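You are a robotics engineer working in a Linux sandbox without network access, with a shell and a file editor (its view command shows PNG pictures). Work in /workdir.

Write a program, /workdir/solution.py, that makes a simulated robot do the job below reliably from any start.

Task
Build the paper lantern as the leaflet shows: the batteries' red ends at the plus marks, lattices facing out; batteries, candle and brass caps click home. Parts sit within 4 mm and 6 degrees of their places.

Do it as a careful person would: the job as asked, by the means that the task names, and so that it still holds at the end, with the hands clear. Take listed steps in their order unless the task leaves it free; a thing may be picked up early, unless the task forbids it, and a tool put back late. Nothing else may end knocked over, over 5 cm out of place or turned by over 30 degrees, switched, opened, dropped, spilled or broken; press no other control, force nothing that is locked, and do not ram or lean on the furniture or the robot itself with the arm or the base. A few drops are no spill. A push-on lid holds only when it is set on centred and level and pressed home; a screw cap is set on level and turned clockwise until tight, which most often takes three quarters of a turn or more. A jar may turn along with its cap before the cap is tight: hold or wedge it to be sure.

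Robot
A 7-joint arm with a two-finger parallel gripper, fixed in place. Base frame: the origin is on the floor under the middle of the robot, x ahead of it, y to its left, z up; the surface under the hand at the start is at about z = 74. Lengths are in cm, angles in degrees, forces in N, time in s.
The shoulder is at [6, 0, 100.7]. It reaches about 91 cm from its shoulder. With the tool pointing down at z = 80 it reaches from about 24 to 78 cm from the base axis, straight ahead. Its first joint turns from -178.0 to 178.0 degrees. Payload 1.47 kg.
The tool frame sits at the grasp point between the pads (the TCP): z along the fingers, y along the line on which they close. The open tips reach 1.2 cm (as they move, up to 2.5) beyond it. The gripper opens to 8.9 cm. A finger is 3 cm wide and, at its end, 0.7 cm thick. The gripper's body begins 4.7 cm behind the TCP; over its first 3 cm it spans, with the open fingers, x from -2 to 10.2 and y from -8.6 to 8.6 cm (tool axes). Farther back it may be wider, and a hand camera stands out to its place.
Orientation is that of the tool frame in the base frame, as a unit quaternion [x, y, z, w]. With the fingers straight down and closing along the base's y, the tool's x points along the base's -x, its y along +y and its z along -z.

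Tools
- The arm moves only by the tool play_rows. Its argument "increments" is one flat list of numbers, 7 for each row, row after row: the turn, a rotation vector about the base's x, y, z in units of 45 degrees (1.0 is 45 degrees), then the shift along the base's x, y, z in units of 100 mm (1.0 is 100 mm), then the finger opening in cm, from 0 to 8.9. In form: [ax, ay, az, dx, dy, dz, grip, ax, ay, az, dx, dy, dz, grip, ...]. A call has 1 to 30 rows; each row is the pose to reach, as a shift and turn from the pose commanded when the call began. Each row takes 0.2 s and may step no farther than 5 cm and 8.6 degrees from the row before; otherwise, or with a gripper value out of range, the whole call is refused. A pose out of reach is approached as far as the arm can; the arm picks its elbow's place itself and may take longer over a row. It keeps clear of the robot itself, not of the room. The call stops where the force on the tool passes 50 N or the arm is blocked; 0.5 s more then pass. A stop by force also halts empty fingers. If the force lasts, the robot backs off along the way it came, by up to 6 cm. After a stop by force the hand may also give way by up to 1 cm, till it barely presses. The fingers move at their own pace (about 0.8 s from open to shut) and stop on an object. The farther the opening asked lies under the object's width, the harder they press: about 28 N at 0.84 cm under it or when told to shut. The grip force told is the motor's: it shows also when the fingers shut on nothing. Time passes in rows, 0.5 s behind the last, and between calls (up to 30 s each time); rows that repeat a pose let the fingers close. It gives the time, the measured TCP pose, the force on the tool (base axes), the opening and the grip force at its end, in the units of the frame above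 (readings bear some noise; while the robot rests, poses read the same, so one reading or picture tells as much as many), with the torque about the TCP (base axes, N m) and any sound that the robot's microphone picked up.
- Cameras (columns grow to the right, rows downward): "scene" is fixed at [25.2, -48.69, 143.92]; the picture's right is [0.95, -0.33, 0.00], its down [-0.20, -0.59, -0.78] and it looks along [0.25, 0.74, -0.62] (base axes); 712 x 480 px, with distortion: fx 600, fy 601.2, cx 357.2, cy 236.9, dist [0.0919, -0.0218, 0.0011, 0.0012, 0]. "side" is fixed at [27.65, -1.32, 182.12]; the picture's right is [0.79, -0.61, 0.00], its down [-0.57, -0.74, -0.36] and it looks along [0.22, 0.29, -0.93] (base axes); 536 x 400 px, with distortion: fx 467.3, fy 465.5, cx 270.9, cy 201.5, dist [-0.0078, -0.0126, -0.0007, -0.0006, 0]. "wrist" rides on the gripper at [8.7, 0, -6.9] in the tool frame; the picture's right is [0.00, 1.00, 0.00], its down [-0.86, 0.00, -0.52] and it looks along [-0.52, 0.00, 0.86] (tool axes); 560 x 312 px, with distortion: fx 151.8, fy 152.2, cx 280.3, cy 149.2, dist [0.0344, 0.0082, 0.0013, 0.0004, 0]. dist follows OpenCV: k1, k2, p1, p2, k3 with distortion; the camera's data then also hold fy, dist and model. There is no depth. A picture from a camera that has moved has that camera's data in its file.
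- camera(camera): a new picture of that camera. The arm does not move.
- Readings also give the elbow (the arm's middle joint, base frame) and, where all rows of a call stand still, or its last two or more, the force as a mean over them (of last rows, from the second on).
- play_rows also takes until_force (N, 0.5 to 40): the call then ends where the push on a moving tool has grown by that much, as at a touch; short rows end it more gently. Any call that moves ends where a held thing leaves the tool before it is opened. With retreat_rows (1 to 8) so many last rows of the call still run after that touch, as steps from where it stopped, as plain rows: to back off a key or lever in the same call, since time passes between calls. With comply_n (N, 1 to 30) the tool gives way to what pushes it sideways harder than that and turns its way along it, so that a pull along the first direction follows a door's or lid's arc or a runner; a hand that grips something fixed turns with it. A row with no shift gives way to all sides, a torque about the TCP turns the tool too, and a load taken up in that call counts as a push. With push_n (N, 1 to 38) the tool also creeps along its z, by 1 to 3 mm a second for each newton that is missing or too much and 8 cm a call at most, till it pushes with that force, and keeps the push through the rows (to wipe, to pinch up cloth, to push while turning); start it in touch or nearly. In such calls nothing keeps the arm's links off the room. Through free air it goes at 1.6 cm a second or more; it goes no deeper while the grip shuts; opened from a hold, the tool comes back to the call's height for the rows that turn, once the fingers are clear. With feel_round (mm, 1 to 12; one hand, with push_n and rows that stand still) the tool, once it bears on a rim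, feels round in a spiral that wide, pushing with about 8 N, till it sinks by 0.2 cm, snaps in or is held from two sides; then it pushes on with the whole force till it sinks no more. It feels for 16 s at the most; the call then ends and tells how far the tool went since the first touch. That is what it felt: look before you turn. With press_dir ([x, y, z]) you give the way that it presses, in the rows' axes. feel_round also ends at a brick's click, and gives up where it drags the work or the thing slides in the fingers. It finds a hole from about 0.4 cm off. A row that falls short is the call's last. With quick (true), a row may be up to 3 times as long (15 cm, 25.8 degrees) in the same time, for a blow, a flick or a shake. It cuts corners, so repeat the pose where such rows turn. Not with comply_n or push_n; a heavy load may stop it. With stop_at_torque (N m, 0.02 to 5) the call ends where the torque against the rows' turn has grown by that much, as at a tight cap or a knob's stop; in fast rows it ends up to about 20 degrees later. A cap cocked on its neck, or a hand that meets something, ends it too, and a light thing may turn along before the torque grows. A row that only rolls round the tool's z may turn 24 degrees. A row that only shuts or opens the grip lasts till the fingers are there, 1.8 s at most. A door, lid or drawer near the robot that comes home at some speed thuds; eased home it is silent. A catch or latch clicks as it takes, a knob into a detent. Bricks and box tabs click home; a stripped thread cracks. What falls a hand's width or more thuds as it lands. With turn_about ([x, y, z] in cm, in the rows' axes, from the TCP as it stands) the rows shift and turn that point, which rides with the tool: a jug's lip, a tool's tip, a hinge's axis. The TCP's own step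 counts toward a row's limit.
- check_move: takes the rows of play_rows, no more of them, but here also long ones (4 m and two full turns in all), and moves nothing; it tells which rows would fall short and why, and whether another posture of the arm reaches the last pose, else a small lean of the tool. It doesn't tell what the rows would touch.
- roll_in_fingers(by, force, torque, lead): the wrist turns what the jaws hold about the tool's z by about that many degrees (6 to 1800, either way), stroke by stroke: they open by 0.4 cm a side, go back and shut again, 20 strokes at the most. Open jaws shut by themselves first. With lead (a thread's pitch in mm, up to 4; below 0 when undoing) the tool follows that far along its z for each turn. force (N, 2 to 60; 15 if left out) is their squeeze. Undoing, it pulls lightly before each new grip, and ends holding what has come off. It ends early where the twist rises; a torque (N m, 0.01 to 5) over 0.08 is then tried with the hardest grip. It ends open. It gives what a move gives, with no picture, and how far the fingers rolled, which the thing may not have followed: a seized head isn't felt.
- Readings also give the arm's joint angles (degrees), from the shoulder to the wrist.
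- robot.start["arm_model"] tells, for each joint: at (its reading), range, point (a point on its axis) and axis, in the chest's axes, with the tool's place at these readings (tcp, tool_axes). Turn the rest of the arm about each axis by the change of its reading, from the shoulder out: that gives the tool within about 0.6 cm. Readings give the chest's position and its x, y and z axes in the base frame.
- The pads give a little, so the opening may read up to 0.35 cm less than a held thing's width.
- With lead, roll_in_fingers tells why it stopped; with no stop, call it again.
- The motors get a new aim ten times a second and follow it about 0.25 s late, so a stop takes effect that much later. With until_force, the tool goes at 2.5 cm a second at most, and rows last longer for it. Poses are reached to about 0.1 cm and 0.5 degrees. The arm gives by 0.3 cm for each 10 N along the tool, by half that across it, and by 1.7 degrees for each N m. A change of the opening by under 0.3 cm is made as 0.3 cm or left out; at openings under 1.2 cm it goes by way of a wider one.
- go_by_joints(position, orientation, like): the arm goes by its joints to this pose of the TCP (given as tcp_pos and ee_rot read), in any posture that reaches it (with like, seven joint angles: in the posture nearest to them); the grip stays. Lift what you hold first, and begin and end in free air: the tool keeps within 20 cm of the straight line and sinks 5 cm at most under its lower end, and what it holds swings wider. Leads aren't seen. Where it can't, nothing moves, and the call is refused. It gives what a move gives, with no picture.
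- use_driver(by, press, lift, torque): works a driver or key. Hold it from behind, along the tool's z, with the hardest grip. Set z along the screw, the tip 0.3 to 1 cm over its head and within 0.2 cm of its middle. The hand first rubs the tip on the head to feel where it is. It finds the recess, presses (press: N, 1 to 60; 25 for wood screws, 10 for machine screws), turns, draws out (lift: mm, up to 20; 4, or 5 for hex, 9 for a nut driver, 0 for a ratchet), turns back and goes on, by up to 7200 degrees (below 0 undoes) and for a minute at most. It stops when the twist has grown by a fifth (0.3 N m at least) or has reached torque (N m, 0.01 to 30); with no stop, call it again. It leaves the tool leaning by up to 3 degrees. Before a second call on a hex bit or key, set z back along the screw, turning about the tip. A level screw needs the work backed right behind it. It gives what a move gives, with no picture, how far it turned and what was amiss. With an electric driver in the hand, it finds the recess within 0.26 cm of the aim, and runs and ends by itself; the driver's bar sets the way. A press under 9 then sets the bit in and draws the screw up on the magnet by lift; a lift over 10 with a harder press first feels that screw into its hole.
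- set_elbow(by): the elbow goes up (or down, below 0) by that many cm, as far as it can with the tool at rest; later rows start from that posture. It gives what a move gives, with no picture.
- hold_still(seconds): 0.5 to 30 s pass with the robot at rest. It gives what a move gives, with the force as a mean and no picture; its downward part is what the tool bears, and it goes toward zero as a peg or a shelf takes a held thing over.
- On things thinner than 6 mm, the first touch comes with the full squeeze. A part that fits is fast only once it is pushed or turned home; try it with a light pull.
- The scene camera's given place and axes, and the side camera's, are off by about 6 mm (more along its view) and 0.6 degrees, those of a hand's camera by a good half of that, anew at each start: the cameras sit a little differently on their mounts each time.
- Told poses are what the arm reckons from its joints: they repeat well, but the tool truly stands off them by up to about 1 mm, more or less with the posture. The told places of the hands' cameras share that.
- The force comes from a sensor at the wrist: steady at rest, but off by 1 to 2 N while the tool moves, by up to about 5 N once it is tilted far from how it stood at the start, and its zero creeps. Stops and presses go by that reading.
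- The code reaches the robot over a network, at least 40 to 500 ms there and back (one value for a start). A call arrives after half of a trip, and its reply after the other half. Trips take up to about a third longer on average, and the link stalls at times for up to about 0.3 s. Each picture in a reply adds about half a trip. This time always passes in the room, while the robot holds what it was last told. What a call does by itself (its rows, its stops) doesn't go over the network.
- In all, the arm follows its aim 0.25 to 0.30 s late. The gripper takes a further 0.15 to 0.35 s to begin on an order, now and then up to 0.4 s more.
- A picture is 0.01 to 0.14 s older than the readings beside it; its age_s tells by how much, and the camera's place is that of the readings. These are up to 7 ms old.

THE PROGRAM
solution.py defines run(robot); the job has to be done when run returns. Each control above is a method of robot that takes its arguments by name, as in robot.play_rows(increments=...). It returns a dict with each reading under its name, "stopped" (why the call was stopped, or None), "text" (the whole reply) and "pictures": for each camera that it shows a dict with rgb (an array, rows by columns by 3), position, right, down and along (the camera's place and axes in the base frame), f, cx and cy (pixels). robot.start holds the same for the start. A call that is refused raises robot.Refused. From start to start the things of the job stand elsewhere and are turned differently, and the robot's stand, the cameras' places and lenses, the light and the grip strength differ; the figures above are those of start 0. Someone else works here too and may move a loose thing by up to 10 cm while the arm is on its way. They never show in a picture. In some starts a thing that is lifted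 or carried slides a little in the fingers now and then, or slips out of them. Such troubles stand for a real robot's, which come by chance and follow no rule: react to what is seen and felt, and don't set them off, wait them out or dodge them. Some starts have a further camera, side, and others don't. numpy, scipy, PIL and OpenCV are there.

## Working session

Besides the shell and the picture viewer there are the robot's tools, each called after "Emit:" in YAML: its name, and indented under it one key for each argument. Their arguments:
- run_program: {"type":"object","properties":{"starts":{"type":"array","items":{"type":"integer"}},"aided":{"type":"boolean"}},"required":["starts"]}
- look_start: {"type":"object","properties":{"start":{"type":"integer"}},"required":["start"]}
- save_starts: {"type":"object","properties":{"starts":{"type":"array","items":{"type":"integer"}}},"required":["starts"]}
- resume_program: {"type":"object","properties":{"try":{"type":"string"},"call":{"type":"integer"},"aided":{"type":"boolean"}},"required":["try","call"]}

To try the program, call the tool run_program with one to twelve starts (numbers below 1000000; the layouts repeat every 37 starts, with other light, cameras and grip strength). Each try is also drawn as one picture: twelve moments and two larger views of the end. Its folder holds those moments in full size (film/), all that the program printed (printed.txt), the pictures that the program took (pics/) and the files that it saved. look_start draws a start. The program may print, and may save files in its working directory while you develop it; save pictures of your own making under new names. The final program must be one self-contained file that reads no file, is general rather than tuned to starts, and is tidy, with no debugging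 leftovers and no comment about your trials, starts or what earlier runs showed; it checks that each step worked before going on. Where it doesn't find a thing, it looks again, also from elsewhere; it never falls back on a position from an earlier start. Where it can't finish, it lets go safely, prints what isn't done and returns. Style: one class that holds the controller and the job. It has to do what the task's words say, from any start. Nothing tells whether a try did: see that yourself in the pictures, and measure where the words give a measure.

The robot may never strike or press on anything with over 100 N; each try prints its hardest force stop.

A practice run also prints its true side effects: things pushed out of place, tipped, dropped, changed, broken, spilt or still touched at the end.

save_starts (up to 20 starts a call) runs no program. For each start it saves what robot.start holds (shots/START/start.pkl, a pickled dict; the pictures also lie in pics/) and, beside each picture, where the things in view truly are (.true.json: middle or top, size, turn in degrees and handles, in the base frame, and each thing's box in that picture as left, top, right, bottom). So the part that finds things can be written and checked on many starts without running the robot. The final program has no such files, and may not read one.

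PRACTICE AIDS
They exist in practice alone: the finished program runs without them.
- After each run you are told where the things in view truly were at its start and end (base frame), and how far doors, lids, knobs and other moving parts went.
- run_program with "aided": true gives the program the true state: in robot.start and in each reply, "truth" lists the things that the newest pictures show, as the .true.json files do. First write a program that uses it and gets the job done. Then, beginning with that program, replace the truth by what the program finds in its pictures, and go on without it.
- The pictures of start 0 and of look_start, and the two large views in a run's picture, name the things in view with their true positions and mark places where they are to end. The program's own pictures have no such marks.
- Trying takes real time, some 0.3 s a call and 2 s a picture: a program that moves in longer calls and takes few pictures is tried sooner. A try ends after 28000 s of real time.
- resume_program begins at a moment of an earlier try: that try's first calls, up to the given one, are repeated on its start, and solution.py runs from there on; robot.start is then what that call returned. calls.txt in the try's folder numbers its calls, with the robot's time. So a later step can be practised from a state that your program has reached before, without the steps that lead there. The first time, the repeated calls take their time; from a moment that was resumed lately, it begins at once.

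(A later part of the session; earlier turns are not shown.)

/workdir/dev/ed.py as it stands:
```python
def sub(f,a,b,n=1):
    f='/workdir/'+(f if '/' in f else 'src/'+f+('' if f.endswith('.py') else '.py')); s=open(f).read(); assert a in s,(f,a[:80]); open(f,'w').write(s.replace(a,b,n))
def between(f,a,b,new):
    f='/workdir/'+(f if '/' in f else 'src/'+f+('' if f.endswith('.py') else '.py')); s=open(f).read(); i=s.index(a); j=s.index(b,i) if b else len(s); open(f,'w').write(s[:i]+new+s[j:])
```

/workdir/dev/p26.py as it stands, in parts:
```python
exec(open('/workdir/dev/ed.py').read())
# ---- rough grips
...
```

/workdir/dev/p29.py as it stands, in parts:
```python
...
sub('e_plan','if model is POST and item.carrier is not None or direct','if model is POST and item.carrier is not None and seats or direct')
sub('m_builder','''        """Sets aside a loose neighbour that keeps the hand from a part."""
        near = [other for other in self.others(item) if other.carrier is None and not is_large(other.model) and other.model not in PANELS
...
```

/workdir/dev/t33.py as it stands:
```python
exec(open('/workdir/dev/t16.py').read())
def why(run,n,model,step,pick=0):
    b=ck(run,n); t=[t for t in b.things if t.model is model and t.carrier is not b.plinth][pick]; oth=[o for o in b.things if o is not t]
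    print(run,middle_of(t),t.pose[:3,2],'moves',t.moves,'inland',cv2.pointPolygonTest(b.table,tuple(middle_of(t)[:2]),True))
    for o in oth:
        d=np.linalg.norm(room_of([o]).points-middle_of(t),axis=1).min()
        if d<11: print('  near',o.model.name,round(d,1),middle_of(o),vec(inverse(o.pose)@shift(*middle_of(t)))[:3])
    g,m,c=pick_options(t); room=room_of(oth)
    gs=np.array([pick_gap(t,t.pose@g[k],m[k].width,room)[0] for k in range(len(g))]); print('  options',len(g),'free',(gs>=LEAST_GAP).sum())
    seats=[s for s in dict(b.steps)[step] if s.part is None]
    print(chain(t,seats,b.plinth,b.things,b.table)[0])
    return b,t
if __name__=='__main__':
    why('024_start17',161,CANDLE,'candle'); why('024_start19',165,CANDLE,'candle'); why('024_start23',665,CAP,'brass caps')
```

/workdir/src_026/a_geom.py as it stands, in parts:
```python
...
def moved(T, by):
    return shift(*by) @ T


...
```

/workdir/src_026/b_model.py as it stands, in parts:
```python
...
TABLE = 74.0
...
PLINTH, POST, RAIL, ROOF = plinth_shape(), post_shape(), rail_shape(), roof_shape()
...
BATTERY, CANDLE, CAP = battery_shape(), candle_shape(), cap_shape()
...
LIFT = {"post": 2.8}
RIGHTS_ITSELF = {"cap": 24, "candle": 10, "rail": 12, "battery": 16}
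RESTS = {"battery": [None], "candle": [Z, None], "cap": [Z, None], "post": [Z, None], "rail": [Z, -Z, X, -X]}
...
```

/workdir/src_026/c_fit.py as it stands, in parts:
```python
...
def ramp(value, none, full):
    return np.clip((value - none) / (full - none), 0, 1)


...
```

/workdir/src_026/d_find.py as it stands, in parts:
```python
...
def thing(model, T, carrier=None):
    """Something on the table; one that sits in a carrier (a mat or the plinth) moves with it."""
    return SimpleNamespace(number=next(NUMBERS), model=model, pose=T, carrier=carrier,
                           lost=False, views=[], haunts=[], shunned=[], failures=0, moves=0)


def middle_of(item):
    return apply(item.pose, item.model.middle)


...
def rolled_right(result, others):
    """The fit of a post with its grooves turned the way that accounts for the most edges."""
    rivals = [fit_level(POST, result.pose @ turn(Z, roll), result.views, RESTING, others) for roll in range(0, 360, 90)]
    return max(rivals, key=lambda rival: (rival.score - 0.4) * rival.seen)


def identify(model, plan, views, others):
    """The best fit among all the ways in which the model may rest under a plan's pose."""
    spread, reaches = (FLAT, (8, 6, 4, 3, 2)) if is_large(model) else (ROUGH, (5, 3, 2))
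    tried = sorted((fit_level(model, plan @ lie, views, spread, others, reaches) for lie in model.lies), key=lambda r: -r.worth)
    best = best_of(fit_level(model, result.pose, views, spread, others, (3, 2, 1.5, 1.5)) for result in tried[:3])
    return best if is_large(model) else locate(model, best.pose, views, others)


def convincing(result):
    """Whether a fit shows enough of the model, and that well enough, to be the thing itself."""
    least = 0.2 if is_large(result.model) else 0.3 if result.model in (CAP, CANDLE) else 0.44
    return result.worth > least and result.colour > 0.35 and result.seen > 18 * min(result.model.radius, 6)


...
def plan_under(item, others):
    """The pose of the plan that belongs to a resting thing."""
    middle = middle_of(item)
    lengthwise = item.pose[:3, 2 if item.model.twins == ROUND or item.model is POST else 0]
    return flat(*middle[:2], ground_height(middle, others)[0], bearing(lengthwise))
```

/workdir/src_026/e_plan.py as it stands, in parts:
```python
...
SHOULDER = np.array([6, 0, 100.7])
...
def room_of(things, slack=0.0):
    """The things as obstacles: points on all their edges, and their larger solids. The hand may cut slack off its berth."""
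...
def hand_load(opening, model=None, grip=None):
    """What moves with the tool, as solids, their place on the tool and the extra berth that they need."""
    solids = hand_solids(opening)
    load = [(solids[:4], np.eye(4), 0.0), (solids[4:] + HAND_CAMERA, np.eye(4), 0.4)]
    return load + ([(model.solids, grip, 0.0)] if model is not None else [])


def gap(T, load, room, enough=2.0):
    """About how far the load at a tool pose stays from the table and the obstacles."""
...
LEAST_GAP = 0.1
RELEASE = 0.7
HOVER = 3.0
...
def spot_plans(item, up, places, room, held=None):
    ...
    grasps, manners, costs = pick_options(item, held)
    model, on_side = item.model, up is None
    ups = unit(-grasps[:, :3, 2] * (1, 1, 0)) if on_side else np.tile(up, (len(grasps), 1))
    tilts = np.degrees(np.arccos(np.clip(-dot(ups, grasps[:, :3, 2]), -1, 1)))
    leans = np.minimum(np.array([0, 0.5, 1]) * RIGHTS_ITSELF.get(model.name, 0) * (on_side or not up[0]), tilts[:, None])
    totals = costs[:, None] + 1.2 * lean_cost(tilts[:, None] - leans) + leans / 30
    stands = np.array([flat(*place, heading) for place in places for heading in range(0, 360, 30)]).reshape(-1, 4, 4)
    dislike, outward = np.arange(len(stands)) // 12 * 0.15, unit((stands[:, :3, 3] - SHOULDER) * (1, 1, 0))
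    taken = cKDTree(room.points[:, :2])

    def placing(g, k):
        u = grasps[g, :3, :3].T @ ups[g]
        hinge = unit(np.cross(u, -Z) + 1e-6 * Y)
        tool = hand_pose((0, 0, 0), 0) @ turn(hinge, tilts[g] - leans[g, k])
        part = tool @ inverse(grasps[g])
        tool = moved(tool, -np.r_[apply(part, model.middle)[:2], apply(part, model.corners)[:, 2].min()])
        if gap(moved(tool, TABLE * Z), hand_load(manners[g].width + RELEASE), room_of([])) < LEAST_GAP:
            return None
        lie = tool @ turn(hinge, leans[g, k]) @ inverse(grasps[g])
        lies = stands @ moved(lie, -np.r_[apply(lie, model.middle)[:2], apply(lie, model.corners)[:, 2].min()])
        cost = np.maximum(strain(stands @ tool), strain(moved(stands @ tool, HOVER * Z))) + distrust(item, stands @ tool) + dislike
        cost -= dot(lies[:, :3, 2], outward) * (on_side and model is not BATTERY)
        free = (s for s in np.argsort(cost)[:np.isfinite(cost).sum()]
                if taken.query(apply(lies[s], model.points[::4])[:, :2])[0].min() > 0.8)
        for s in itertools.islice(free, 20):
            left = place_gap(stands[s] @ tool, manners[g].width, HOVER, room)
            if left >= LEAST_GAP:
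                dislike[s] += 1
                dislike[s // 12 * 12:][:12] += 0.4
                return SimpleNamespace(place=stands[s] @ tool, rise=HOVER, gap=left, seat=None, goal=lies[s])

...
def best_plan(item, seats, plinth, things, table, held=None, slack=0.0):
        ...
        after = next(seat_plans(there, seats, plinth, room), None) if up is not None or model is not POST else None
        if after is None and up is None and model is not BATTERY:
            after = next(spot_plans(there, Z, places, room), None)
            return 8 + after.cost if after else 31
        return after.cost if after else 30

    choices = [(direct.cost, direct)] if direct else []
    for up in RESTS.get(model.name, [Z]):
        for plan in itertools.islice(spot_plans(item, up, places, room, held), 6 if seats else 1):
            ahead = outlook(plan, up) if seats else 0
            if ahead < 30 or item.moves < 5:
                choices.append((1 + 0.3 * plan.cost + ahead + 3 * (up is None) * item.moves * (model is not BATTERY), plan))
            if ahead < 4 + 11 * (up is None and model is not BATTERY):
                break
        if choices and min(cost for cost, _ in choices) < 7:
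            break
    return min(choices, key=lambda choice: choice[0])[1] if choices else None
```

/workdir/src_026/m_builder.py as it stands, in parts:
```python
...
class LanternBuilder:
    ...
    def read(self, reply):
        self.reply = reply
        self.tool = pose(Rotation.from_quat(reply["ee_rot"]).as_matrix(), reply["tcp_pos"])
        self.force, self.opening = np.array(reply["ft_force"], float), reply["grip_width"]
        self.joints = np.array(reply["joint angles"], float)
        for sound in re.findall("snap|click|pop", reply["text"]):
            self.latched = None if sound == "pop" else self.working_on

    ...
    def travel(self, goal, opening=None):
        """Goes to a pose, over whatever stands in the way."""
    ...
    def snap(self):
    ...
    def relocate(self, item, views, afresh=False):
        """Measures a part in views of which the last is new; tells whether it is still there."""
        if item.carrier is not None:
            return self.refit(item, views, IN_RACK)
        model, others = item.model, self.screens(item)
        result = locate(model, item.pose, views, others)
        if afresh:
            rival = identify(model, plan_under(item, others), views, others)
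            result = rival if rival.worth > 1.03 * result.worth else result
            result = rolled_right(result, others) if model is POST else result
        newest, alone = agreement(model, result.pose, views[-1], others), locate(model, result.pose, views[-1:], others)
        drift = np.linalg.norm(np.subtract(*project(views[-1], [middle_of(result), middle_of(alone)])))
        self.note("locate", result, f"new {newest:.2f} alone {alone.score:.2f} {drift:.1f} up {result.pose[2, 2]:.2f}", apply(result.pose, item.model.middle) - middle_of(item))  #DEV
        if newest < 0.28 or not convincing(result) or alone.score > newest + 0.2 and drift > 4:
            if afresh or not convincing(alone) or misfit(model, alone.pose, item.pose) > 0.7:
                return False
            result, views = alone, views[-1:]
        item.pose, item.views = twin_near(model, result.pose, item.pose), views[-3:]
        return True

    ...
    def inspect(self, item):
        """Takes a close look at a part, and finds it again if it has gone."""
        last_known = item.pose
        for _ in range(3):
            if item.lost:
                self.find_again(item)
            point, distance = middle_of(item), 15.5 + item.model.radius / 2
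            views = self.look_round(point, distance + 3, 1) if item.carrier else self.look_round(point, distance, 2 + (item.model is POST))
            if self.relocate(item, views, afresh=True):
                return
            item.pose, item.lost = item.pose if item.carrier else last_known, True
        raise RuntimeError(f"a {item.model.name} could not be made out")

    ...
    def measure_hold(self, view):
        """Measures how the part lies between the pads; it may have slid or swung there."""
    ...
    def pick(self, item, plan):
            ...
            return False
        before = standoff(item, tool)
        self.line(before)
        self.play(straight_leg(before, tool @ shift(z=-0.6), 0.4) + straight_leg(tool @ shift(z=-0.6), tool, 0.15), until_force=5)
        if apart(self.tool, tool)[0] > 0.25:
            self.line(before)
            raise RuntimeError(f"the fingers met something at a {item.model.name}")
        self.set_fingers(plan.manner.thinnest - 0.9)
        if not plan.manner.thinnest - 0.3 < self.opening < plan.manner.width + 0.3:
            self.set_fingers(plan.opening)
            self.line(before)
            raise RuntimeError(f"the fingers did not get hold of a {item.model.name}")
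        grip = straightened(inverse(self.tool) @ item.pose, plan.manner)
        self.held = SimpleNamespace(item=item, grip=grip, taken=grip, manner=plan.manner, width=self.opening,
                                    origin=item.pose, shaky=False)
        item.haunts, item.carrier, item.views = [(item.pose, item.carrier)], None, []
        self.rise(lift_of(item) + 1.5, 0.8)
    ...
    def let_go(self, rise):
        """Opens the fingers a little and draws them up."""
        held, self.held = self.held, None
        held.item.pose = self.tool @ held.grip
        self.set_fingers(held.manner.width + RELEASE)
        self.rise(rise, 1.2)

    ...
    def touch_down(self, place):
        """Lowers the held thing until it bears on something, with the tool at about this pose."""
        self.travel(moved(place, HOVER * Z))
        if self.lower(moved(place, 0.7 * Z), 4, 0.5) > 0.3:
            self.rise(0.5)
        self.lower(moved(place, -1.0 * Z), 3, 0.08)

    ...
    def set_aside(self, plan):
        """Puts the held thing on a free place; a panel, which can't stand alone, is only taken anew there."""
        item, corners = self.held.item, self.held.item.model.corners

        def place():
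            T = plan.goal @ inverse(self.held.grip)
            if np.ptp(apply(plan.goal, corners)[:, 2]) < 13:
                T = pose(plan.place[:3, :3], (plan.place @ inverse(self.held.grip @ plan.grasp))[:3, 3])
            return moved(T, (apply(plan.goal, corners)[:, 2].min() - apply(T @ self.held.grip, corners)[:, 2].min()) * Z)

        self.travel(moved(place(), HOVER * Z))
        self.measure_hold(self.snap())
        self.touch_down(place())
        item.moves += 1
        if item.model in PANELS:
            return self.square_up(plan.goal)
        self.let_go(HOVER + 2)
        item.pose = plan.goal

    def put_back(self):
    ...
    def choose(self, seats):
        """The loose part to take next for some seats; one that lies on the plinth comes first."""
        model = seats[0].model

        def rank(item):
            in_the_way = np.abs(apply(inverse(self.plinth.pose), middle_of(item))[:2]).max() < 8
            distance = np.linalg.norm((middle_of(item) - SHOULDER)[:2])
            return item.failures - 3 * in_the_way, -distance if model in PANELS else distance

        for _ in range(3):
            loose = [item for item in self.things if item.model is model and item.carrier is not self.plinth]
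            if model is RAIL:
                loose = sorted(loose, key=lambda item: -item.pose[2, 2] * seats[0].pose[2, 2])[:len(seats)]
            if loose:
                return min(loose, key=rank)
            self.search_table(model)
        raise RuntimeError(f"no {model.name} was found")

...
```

```bash
cd /workdir && cat dev/t36.py dev/ed.py dev/lib.py; cat dev/tr.py; cat dev/lg.sh
```

```text
exec(open('/workdir/dev/t33.py').read().split("if __name__=='__main__':\n    why")[0].replace("exec(open('/workdir/dev/t16.py').read())","exec(open('/workdir/dev/t16.py').read().split('if __name__')[0])"))
def sub(f,a,b,n=1):
    f='/workdir/'+(f if '/' in f else 'src/'+f+('' if f.endswith('.py') else '.py')); s=open(f).read(); assert a in s,(f,a[:80]); open(f,'w').write(s.replace(a,b,n))
def between(f,a,b,new):
    f='/workdir/'+(f if '/' in f else 'src/'+f+('' if f.endswith('.py') else '.py')); s=open(f).read(); i=s.index(a); j=s.index(b,i) if b else len(s); open(f,'w').write(s[:i]+new+s[j:])
import sys,glob,pickle; sys.path.insert(0,'/workdir')
for _f in sorted(glob.glob('/workdir/src/*.py'))+['/workdir/dev/hook.py']: exec(compile(open(_f).read(),_f,'exec'))
from tl import save,up,tile,load,truth
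np.set_printoptions(precision=2,suppress=True,linewidth=170)
def oldlog(run):
    out=[]
    for p in pickle.load(open(f'/workdir/runs/{run}/log.pkl','rb')):
        w=p['f']<200
        v=make_view(p,pose(p['R'],p['p']),p['g']); v.name=p['name']; v.wrist=w; v.truth=p.get('truth'); out.append(v)
    return out
def rundir(r): return sorted(glob.glob(f'/workdir/runs/{r}*'),key=len)[0]
def fits(r):
    out={}; f=open(rundir(r)+'/fits.pkl','rb')
    while True:
        try: d=pickle.load(f)
        except EOFError: return out
        out[d['k']]=d
def ck(r,n):
    b=ck0(r,n)
    for t in b.things: t.__dict__.setdefault("shunned",[]); t.__dict__.setdefault("haunts",[])
    return b
def ck0(r,n):
    b=LanternBuilder.__new__(LanternBuilder); b.__dict__.update(_U(open(f'{rundir(r)}/ck_{n}.pkl','rb')).load()); b.note=lambda *a:None; return b
def world(d): 
    out=[thing(_NAMED[n],T) for n,T,lost in d['things'] if not lost]
    return out
def draw(view,items,k=4,others=(),pad=14,box=None,gam=.8):
    pts=[]
    for m,T in items:
        sh=visible_edges(view,m,T,others); pts.append(project(view,apply(T,m.points[sh])))
    P=np.vstack(pts) if pts else np.zeros((0,2))
    if box is None:
        Q=P if len(P) else project(view,apply(items[0][1],items[0][0].corners))
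        lo=np.clip(Q.min(0)-pad,0,view.size-20).astype(int);hi=np.clip(Q.max(0)+pad,lo+20,view.size).astype(int)
    else: lo,hi=np.array(box[:2]),np.array(box[2:])
    if k>20: k=k/max(hi-lo)
    im=up((255*(view.smooth[lo[1]:hi[1],lo[0]:hi[0]].clip(0,255)/255)**gam).astype(np.uint8),k)
    for u in P: cv2.circle(im,tuple(np.round(((u-lo+.5)*k-.5)*16).astype(int)),13,(0,255,255),-1,cv2.LINE_AA,4)
    return im
def plane(v,T,r1,r2,k,grid=1.):
    "picture of the xy plane of T"
    a,b=np.meshgrid(np.arange(r1[0],r1[1],1/k),np.arange(r2[1],r2[0],-1/k))
    m=project(v,apply(T,np.dstack([a,b,0*a]))).astype(np.float32)
    im=cv2.remap(v.smooth,m,None,cv2.INTER_CUBIC).clip(0,255);im=(255*(im/255)**.7).astype(np.uint8)
    for x in np.arange(np.ceil(r1[0]/grid),r1[1]/grid)*grid:
        for y in np.arange(np.ceil(r2[0]/grid),r2[1]/grid)*grid: cv2.circle(im,(int(round((x-r1[0])*k)),int(round((r2[1]-y)*k))),2 if x%1==0 and y%1==0 else 1,(0,255,255) if x and y else (255,0,255),-1)
    return im
def rayd(v,uv):
    K=np.array([[v.focal[0],0,v.centre[0]],[0,v.focal[1],v.centre[1]],[0,0,1]])
    n=cv2.undistortPointsIter(np.array(uv,float).reshape(-1,1,2),K,v.dist,None,None,(3,50,1e-9))[:,0]
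    return unit(np.c_[n,np.ones(len(n))]@camera_of(v)[:3,:3].T)
def onz(v,uv,z):
    d=rayd(v,uv);c=camera_of(v)[:3,3];return c+d*((z-c[2])/d[:,2:])
"tr.py RUN: condensed troubles"
import glob,sys,re
for d in sorted(glob.glob(f'/workdir/runs/{sys.argv[1]}*'),key=lambda d:int(d.split('start')[1])):
    out=[]; prev=None
    for l in open(d+'/log.txt'):
        w=l.split()
        if len(w)>2 and w[0].isdigit() and w[2] in('MISHAP','TROUBLE','SHORT','MAKING','NUDGE','END'):
            t=' '.join(w[3:10]) if w[2] in('MISHAP','TROUBLE') else ' '.join(w[2:5]) if w[2]!='SHORT' else 'SHORT'
            if prev and prev[1]==t:
                if w[0]!=prev[3]: prev[2]+=1; prev[3]=w[0]
            else: prev=[w[0],t,1,w[0]]; out.append(prev)
    print(d.split('/')[-1],'; '.join(f'{n} {t}'+(f' x{c}' if c>1 else '') for n,t,c,_ in out)[:int(sys.argv[2]) if len(sys.argv)>2 else 600])
#!/bin/bash
# lg.sh RUN FROM TO [width]
awk -v a=$2 -v b=$3 '$1>=a && $1<=b' /workdir/runs/$1/log.txt | sed 's/ at\[/ [/; s/  */ /g; s/\[ /[/g' | cut -c1-${4:-150}
```

```bash
cd /workdir && head -20 src/a_geom.py && cat dev/t33.py | head -50; for r in runs/025* runs/026*; do grep -h " hold " $r/log.txt | awk '{print $4, $NF}'; done | sort | awk '{k=$1; v=$2; if(!(k in mn)||v<mn[k])mn[k]=v; if(v>mx[k])mx[k]=v; n[k]++} END{for(k in n)print k,mn[k],mx[k],n[k]}'; grep -h " hold " runs/026_start40/log.txt | head -3
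```

```text
"""Builds the paper lantern.

Lengths are in cm, angles in degrees and forces in N. A pose is a 4 x 4 matrix.
Every part has a model made of convex solids. The models are fitted to the edges
in the pictures, and they keep the hand clear of everything that has been seen.
"""
import itertools
import re
from types import SimpleNamespace

import cv2
import numpy as np
from scipy.spatial import ConvexHull, cKDTree
from scipy.spatial.transform import Rotation

X, Y, Z = np.eye(3)
inverse = np.linalg.inv


# ---------------------------------------------------------------- poses
exec(open('/workdir/dev/t16.py').read())
def why(run,n,model,step,pick=0):
    b=ck(run,n); t=[t for t in b.things if t.model is model and t.carrier is not b.plinth][pick]; oth=[o for o in b.things if o is not t]
    print(run,middle_of(t),t.pose[:3,2],'moves',t.moves,'inland',cv2.pointPolygonTest(b.table,tuple(middle_of(t)[:2]),True))
    for o in oth:
        d=np.linalg.norm(room_of([o]).points-middle_of(t),axis=1).min()
        if d<11: print('  near',o.model.name,round(d,1),middle_of(o),vec(inverse(o.pose)@shift(*middle_of(t)))[:3])
    g,m,c=pick_options(t); room=room_of(oth)
    gs=np.array([pick_gap(t,t.pose@g[k],m[k].width,room)[0] for k in range(len(g))]); print('  options',len(g),'free',(gs>=LEAST_GAP).sum())
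    seats=[s for s in dict(b.steps)[step] if s.part is None]
    print(chain(t,seats,b.plinth,b.things,b.table)[0])
    return b,t
if __name__=='__main__':
    why('024_start17',161,CANDLE,'candle'); why('024_start19',165,CANDLE,'candle'); why('024_start23',665,CAP,'brass caps')
#30 1.35 1.41 10
#31 1.35 4.99 13
#32 1.37 4.99 4
#33 1.36 1.41 3
#34 1.35 1.41 12
#35 1.32 2.01 12
#36 1.35 2.01 4
#37 1.35 2.97 7
#50 2.0 3.01 11
#38 1.37 2.97 7
#51 2.0 2.97 6
#39 1.35 5.01 3
#52 1.99 2.04 8
#53 1.99 2.92 10
#54 2.0 3.0 6
#55 2.0 3.0 3
#56 1.99 2.0 6
#70 1.99 2.0 5
#57 1.99 2.92 9
#71 1.99 2.0 8
#58 1.99 2.97 7
#72 1.99 2.01 5
#59 1.99 2.97 8
#73 1.99 2.04 8
#74 1.99 2.04 11
#75 2.0 2.01 5
#76 2.01 2.01 1
#90 0.59 2.01 5
#77 0.59 2.0 6
#100 0.59 0.61 6
#91 0.59 2.01 6
#78 0.59 2.0 10
#101 0.59 0.61 8
#92 0.59 0.61 9
#79 0.59 2.0 5
#102 0.59 0.61 6
#93 0.59 0.61 4
#103 0.59 0.6 5
#94 0.59 0.61 8
#104 0.59 0.61 7
#95 0.59 0.6 6
#105 0.59 2.0 5
#96 0.59 0.6 6
#106 0.59 2.0 8
#97 0.59 2.01 5
#120 1.99 2.0 5
#107 0.59 2.0 5
#98 0.59 2.01 7
#121 0.6 2.0 4
#108 0.6 2.01 7
the cap rail 3
#99 0.59 0.61 8
#122 0.59 2.01 9
#109 1.99 2.01 6
#123 1.99 2.01 6
#124 0.6 2.0 4
#125 0.6 2.0 4
#126 0.6 2.0 6
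#140 1.57 2.01 8
#127 1.99 2.01 6
#141 1.57 1.68 5
#128 2.0 2.01 4
#142 1.67 2.0 2
#129 1.99 2.01 6
#143 1.6 2.0 5
#144 1.61 1.68 6
#145 1.64 1.68 5
#146 1.68 2.01 5
#160 1.63 2.01 4
#147 1.55 2.01 8
#148 1.55 1.68 5
#161 1.63 2.01 6
#149 1.61 2.0 4
#162 1.55 1.76 4
#163 1.55 1.64 4
#164 1.55 1.68 4
#165 1.6 1.76 8
#166 1.6 1.76 5
#167 1.59 1.71 6
#180 1.8 1.8 1
#168 1.56 1.76 7
#181 1.63 1.63 1
#169 1.68 1.76 3
#182 1.63 1.8 3
#202 1.68 1.68 1
#183 1.68 1.68 1
#203 1.68 1.68 1
#184 1.56 1.8 3
#185 1.56 1.76 3
#186 1.76 1.8 2
#188 1.76 1.8 2
#189 1.68 1.76 2
#209 1.68 1.68 1
#224 1.68 1.68 1
#226 1.68 1.68 1
#22 5.0 5.0 1
#23 1.35 5.01 23
#24 1.33 5.01 22
#25 1.35 1.35 1
#26 1.35 1.36 2
#27 1.35 5.0 10
#40 1.35 5.01 4
#28 1.35 5.0 9
#41 2.9 3.01 17
#42 2.9 3.01 15
#43 1.35 2.96 7
#44 1.35 3.0 5
#45 2.91 3.01 14
#46 2.91 3.01 14
#47 2.94 2.97 4
#60 1.99 2.01 9
#61 2.0 2.92 6
#48 2.0 2.0 1
#62 2.0 2.92 3
#49 2.0 3.01 8
#63 1.99 2.0 6
#64 1.99 2.0 8
#65 1.99 2.01 6
#66 1.99 2.01 8
#80 0.59 2.01 7
#67 1.99 2.01 9
#81 0.59 2.04 8
#68 2.0 2.01 5
#82 0.59 2.04 7
#69 2.0 2.01 2
#83 0.59 2.01 3
#84 0.59 1.99 7
#85 0.59 1.99 8
#86 0.59 2.01 6
#87 0.59 2.01 7
#110 0.6 2.05 5
#88 0.59 1.99 9
#111 0.6 2.05 5
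#89 0.59 1.99 6
#112 0.6 2.0 5
#113 0.59 2.0 8
#114 0.59 2.0 6
#115 0.6 2.01 9
#116 0.6 2.01 7
#130 1.99 2.01 7
#117 0.59 2.01 7
#131 2.0 2.0 5
#118 0.6 2.01 3
#132 0.6 2.01 4
#119 0.59 2.0 7
#133 0.6 2.01 6
#134 1.65 1.99 5
#135 1.65 2.01 4
#136 1.61 2.01 7
#150 1.55 2.0 5
#137 1.59 2.0 6
#151 1.59 1.68 6
#138 1.59 2.0 6
#139 2.0 2.01 5
#152 1.56 1.68 7
#153 1.56 2.01 5
#154 1.64 2.01 7
#155 1.64 1.68 3
#156 1.56 1.68 4
#157 1.56 1.68 3
#170 1.56 1.68 5
#158 1.56 1.68 7
#171 1.56 1.68 5
#159 1.56 1.68 7
#172 1.68 1.68 1
#173 1.56 1.68 2
#174 1.56 1.68 4
#175 1.56 1.68 5
#176 1.68 1.8 2
#177 1.64 1.68 3
#190 1.68 1.8 2
#178 1.56 1.8 4
#191 1.68 1.68 1
#211 1.68 1.68 1
#192 1.68 1.8 2
#194 1.8 1.8 1
#217 1.65 1.65 1
#198 1.56 1.56 1
#218 1.65 1.65 1
#199 1.56 1.56 1
#232 1.77 1.77 1
#233 1.77 1.77 1
49 104s hold #25 battery s0.71 c1.00 n111 at[54.56  9.78 78.98] err[-0.04 -0.02 -0.02] yaw-0 t16 [ 0.03 -0.01  0.34] | alt 0.74 n112 [ 0.07 -0.06  0.8 ] 1.35
51 108s hold #26 battery s0.75 c1.00 n112 at[50.6  30.12 81.71] err[-0.    0.02  0.01] yaw-0 t1 [ 0.01 -0.01  0.28] | alt 0.76 n112 [ 0.06 -0.07  0.72] 1.35
77 151s hold #32 battery s0.61 c1.00 n192 at[72.26 -6.27 79.56] err[-0.04 -0.07 -0.04] yaw-0 t3 [ 0.05  0.   -0.32] | alt 0.68 n193 [ 0.05 -0.08 -2.87] 1.4
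```

```bash
cd /workdir && cat > dev/p30.py <<'E'
exec(open('/workdir/dev/ed.py').read())
sub('a_geom','import itertools\n','import contextlib\nimport itertools\n')
sub('d_find','lost=False, views=[]','lost=False, examined=False, views=[]')
sub('d_find','''    return result.worth > least and result.colour > 0.35 and result.seen > 18 * min(result.model.radius, 6)''',
'''    like = result.worth > least and result.colour > 0.35 or result.model is RAIL and result.score > 0.62 and result.colour > 0.2
    return like and result.seen > 18 * min(result.model.radius, 6)''')
sub('d_find','''def convincing(result):''','''def reconsidered(result, start, others):
    """A fit, or a better one among the other ways in which the thing may rest there or where it was expected."""
    for _ in range(3):
        rival = identify(result.model, plan_under(start, others), result.views, others)
        result = rival if rival.worth > 1.03 * result.worth else result
        if result.score > 0.7 or np.linalg.norm((middle_of(result) - middle_of(start))[:2]) < 0.12:
            break
        start = result
    return rolled_right(result, others) if result.model is POST else result


def convincing(result):''')
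between('m_builder','''        if afresh:
            rival = identify''','        newest, alone =','''        if afresh:
            result = reconsidered(result, item, others)
''')
sub('m_builder','''        last_known = item.pose
''','''        last_known, item.examined = item.pose, True
''')
sub('m_builder','plan.manner.width + 0.3:','plan.manner.width + (0.3 if plan.manner.cost else 0.11):')
sub('m_builder','''        self.travel(moved(place(), HOVER * Z))
        self.measure_hold(self.snap())
        self.touch_down(place())
''','''        self.travel(moved(place(), HOVER * Z))
        self.measure_hold(self.snap())
        self.touch_down(place())
''')
sub('m_builder','''            if model is RAIL:
                loose = sorted(''','''            if model is RAIL:
                for item in loose:
                    if not item.examined:
                        with contextlib.suppress(RuntimeError):
                            self.inspect(item)
                loose = sorted(''')
sub('m_builder','''        self.let_go(HOVER + 2)
        item.pose = plan.goal
''','''        self.let_go(HOVER + 2)
        item.pose, item.haunts = plan.goal, [(plan.goal, None)]
''')
sub('e_plan','''        if gap(moved(tool, TABLE * Z), hand_load(manners[g].width + RELEASE), room_of([])) < LEAST_GAP:
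            return None
''','''        short = LEAST_GAP - gap(moved(tool, TABLE * Z), hand_load(manners[g].width + RELEASE), room_of([]))
        if short > (0.7 if held else 0):
            return None
        tool = moved(tool, (short + 0.02) * (short > 0) * Z)
''')
sub('e_plan','''    taken = cKDTree(room.points[:, :2])
''','''    dislike += 1.5 * on_side * ramp(np.linalg.norm((stands[:, :3, 3] - SHOULDER)[:, :2], axis=1), 52, 66)
    taken = cKDTree(room.points[:, :2])
''')
sub('e_plan','[:12] += 0.4','[:12] += 0.8')
sub('e_plan','6 if seats else 1','12 if seats else 1')
sub('b_model','"candle": 10,','"candle": 16,')
E
python dev/p30.py && sed -i 's/t.__dict__.setdefault("haunts",\[\])/t.__dict__.setdefault("haunts",[]); t.__dict__.setdefault("examined",True)/' dev/lib.py && grep -n "haunts\|setdefault" dev/hook.py | head; cat > dev/t37.py <<'E'
exec(open('/workdir/dev/t36.py').read())
why('026_start19',210,CANDLE,'candle'); why('026_start19',214,CANDLE,'candle'); why('024_start17',161,CANDLE,'candle'); why('024_start19',165,CANDLE,'candle')
E
ls runs/026_start19/ | grep ck_ | tr '\n' ' '; time python dev/t37.py 2>&1 | cut -c1-260
```

```text
ck_120.pkl ck_138.pkl ck_156.pkl ck_174.pkl ck_192.pkl ck_210.pkl ck_214.pkl ck_218.pkl ck_222.pkl ck_226.pkl ck_230.pkl ck_25.pkl ck_45.pkl ck_63.pkl ck_92.pkl 026_start19 [70.  -4.  75.5] [1. 0. 0.] moves 5 inland 10.842304427760112
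  near mat of the posts 8.2 [61.87 21.62 75.4 ] [ 22.6  -14.54   0.7 ]
  options 1407 free 1185
cand r64 stage0.5 stage5.7(22/52) seat0.6
026_start19 [70.14 -4.04 75.5 ] [1.   0.01 0.  ] moves 5 inland 10.91747822111372
  near mat of the posts 8.4 [61.87 21.62 75.4 ] [ 22.74 -14.48   0.7 ]
  options 1396 free 1181
cand r64 stage0.5 stage5.7(22/52) seat0.6
024_start17 [ 70.98 -12.49  75.49] [0.49 0.87 0.  ] moves 1 inland 31.35374076504196
  near leaflet 3.0 [ 81.4  -13.98  86.55] [ 1.21 -3.05  1.49]
  options 1970 free 522
cand r66 stage7.0(27/52) seat0.7
024_start19 [70.11 -4.2  75.52] [ 1.  0. -0.] moves 3 inland 10.783854503895629
  near mat of the posts 8.4 [61.89 21.63 75.4 ] [ 22.8  -14.67   0.72]
  options 1424 free 1257
cand r64 stage0.5 stage5.7(23/52) seat0.6
real	0m44.858s
user	0m44.769s
sys	0m0.148s
```

```bash
cd /workdir && cat dev/hook.py | head -80; cat build.py
```

```text
# ================================================================ DEV ONLY
import pickle as _pk, time as _tm, os as _os, json as _js, traceback as _tb, io as _io
np.set_printoptions(precision=2, suppress=True, linewidth=220)
def vec(T): return np.r_[T[:3,3],np.degrees(Rotation.from_matrix(T[:3,:3]).as_rotvec())]
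_NAMED = {m.name: m for m, _ in STOCK}
_NAMED.update({f'{n}#{k}': w for n, ws in WAYS.items() for k, w in enumerate(ws)})
_TRUE = {'battery': 'lantern battery', 'post': 'grooved post', 'rail': 'top rail', 'roof': 'lantern roof', 'plinth': 'lantern plinth', 'lantern': 'lantern plinth', 'cream panel': 'cream lattice panel', 'red panel': 'red lattice panel'}
_IDS = {id(v): k for k, v in _NAMED.items()}
def _pic(path):
    p = _js.load(open(path + '.json')); p['rgb'] = cv2.imread(path + '.png')[..., ::-1].copy(); return p
def _view(meta):
    if '/pics/' in meta['path']:
        import glob; want = meta['tool'][:3, 3] + meta['tool'][:3, :3] @ CAMERA_PLACE
        meta['path'] = min(glob.glob(_os.path.dirname(meta['path']) + '/*wrist.json'), key=lambda f: np.linalg.norm(_js.load(open(f))['position'] - want))[:-5]
    v = make_view(_pic(meta['path']), meta['tool'], meta['opening']); v.fix = meta['fix']; v.path = meta['path']; return v
def _meta(v): return dict(path=v.path, tool=v.tool, opening=v.opening, fix=v.fix)
class _P(_pk.Pickler):
    def persistent_id(s, o):
        if id(o) in _IDS: return _IDS[id(o)]
        if isinstance(o, SimpleNamespace) and hasattr(o, 'smooth'): return _pk.dumps(_meta(o)).hex()
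class _U(_pk.Unpickler):
    cache = {}
    def persistent_load(s, k):
        if k in _NAMED: return _NAMED[k]
        if k not in s.cache: s.cache[k] = _view(_pk.loads(bytes.fromhex(k)))
        return s.cache[k]
class _Robot:
    def __init__(s, r, n=0): s.r = r; s.n = n; s.start = r.start; s.Refused = r.Refused; s.f = open('calls.log', 'w', buffering=1); s.truth = []; s.tf = open('truth.log', 'w', buffering=1)
    def __getattr__(s, name):
        def call(**kw):
            d = getattr(s.r, name)(**kw); s.n += 1
            if name == 'camera' and d.get('truth') is not None:
                s.truth = d['truth']['things'] if isinstance(d['truth'], dict) else d['truth']
                print(s.n, _js.dumps([[t['name'], t.get('centre'), t.get('yaw'), t.get('tilt')] for t in s.truth]), file=s.tf)
            inc = kw.get('increments'); o = {k: v for k, v in kw.items() if k != 'increments'}
            extra = [l for l in d['text'].split('\n') if l.split(':')[0] not in ('time', 'tcp_pos', 'ee_rot', 'ft_force', 'ft_torque', 'grip_width', 'finger_force', 'joint angles', 'elbow', 'chest position', 'chest axes', "joints allow a turn about the tool's z of")]
            print(s.n, d.get('time'), name, f'{len(inc)//7}r g{inc[-1]:.1f}' if inc else '', o or '', d.get('tcp_pos'), 'F', d.get('ft_force'), 'T', d.get('ft_torque'), 'w', d.get('grip_width'), d.get('finger_force'), np.round(d.get('joint angles', [])).astype(int).tolist(), ' | '.join(extra)[:260] if name != 'camera' else '', file=s.f)
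            return d
        return call
class _Dev(LanternBuilder):
    def seen(s, v, picture):
        if True:
            _os.makedirs('mine', exist_ok=True); v.path = f'{_os.getcwd()}/mine/{s.robot.n:03d}_wrist'; p = dict(picture)
            cv2.imwrite(v.path + '.png', np.asarray(p.pop('rgb'))[..., 2::-1]); _js.dump({k: np.asarray(x).tolist() for k, x in p.items()}, open(v.path + '.json', 'w'))
    def note(s, tag, r, *rest):
        head = f'{s.robot.n} {s.reply["time"]:.0f}s {tag}'
        if r is not None:
            s.k += 1; head += f' #{s.k} {r.model.name} s{r.score:.2f} c{r.colour:.2f} n{r.seen:.0f} at{apply(r.pose, r.model.middle)}'
            name = _TRUE.get(r.model.name); mid = apply(r.pose, (r.model.corners.min(0) + r.model.corners.max(0)) / 2 if r.model is POST else r.model.middle)
            near = min([t for t in s.robot.truth if t['name'] == name], key=lambda t: np.linalg.norm(mid - t['centre']), default=None)
            if near:
                e = mid - near['centre']; lw = r.pose[:3, 2 if r.model is BATTERY else 0]
                head += f' err{e} yaw{(bearing(lw) - near["yaw"] + 45) % 90 - 45:.0f} t{near["tilt"]}'
            _pk.dump(dict(k=s.k, n=s.robot.n, tag=tag, model=r.model.name, pose=r.pose, views=[_meta(v) for v in r.views], things=[(t.model.name, t.pose, t.lost) for t in s.things]), s.fits); s.fits.flush()
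        print(head, *rest, file=s.log)
        if tag.isupper() and s.shown < 6: s.shown += 1; print(head[:60], *rest[:1])
    def checkpoint(s, name):
        with open(f'ck_{s.robot.n}.pkl', 'wb') as f: _P(f).dump({k: v for k, v in s.__dict__.items() if k not in ('robot', 'log', 'fits', 'reply', 'base', 'shown')})
        s.note('--- ' + name, None, f'cpu {_tm.process_time():.0f}')
        if name == CONFIG.get('stop'): raise SystemExit
        if CONFIG.get('collect'):
            out = []
            for t in sorted([t for t in s.things if t.carrier is None and not is_large(t.model)], key=lambda t: bearing(middle_of(t) - SHOULDER)):
                vs = []
                try:
                    for k in range(3): vs.append(s.look_at(middle_of(t), 15 + t.model.radius / 2, earlier=vs))
                except RuntimeError as e: s.note('TROUBLE', None, e)
                out.append((t, vs))
            with open('collect.pkl', 'wb') as f: _P(f).dump((s.things, s.table, out))
            raise SystemExit
def run(robot):
    global NUMBERS
    n = 0
    if CONFIG.get('resume'): n = CONFIG['resume'][1]
    b = _Dev(_Robot(robot, n)); b.k = b.shown = 0; b.base = n; b.log = open('log.txt', 'w', buffering=1); b.fits = open('fits.pkl', 'wb')
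    if n:
        b.__dict__.update(_U(open(f'/workdir/runs/{CONFIG["resume"][0]}/ck_{n}.pkl', 'rb')).load()); NUMBERS = itertools.count(1000 + n * 10)
    try: b.run(); b.note('END', None, f'cpu {_tm.process_time():.0f}')
"usage: build.py final | build.py [stop=NAME] [resume=RUN:CALL]"
import sys,glob
src=''.join(open(f).read() for f in sorted(glob.glob('/workdir/src/*.py')))
if sys.argv[1:]==['final']:
    out=[]
    for l in src.split('\n'):
        if l.endswith('#DEV'): continue
        if l.endswith('#DEDENT'): l=l[4:-len('  #DEDENT')]
        out.append(l)
    src='\n'.join(out)
else:
    c=dict(a.split('=') for a in sys.argv[1:])
    if 'resume' in c: r,n=c['resume'].split(':'); c['resume']=(r,int(n))
    src+=f'\nCONFIG={c!r}\n'+open('/workdir/dev/hook.py').read()
compile(src,'solution.py','exec'); open('/workdir/solution.py','w').write(src); print(len(src.split('\n')),'lines')
```

```bash
cd /workdir && cp -r src src_027 && python build.py
```

```text
2219 lines
```

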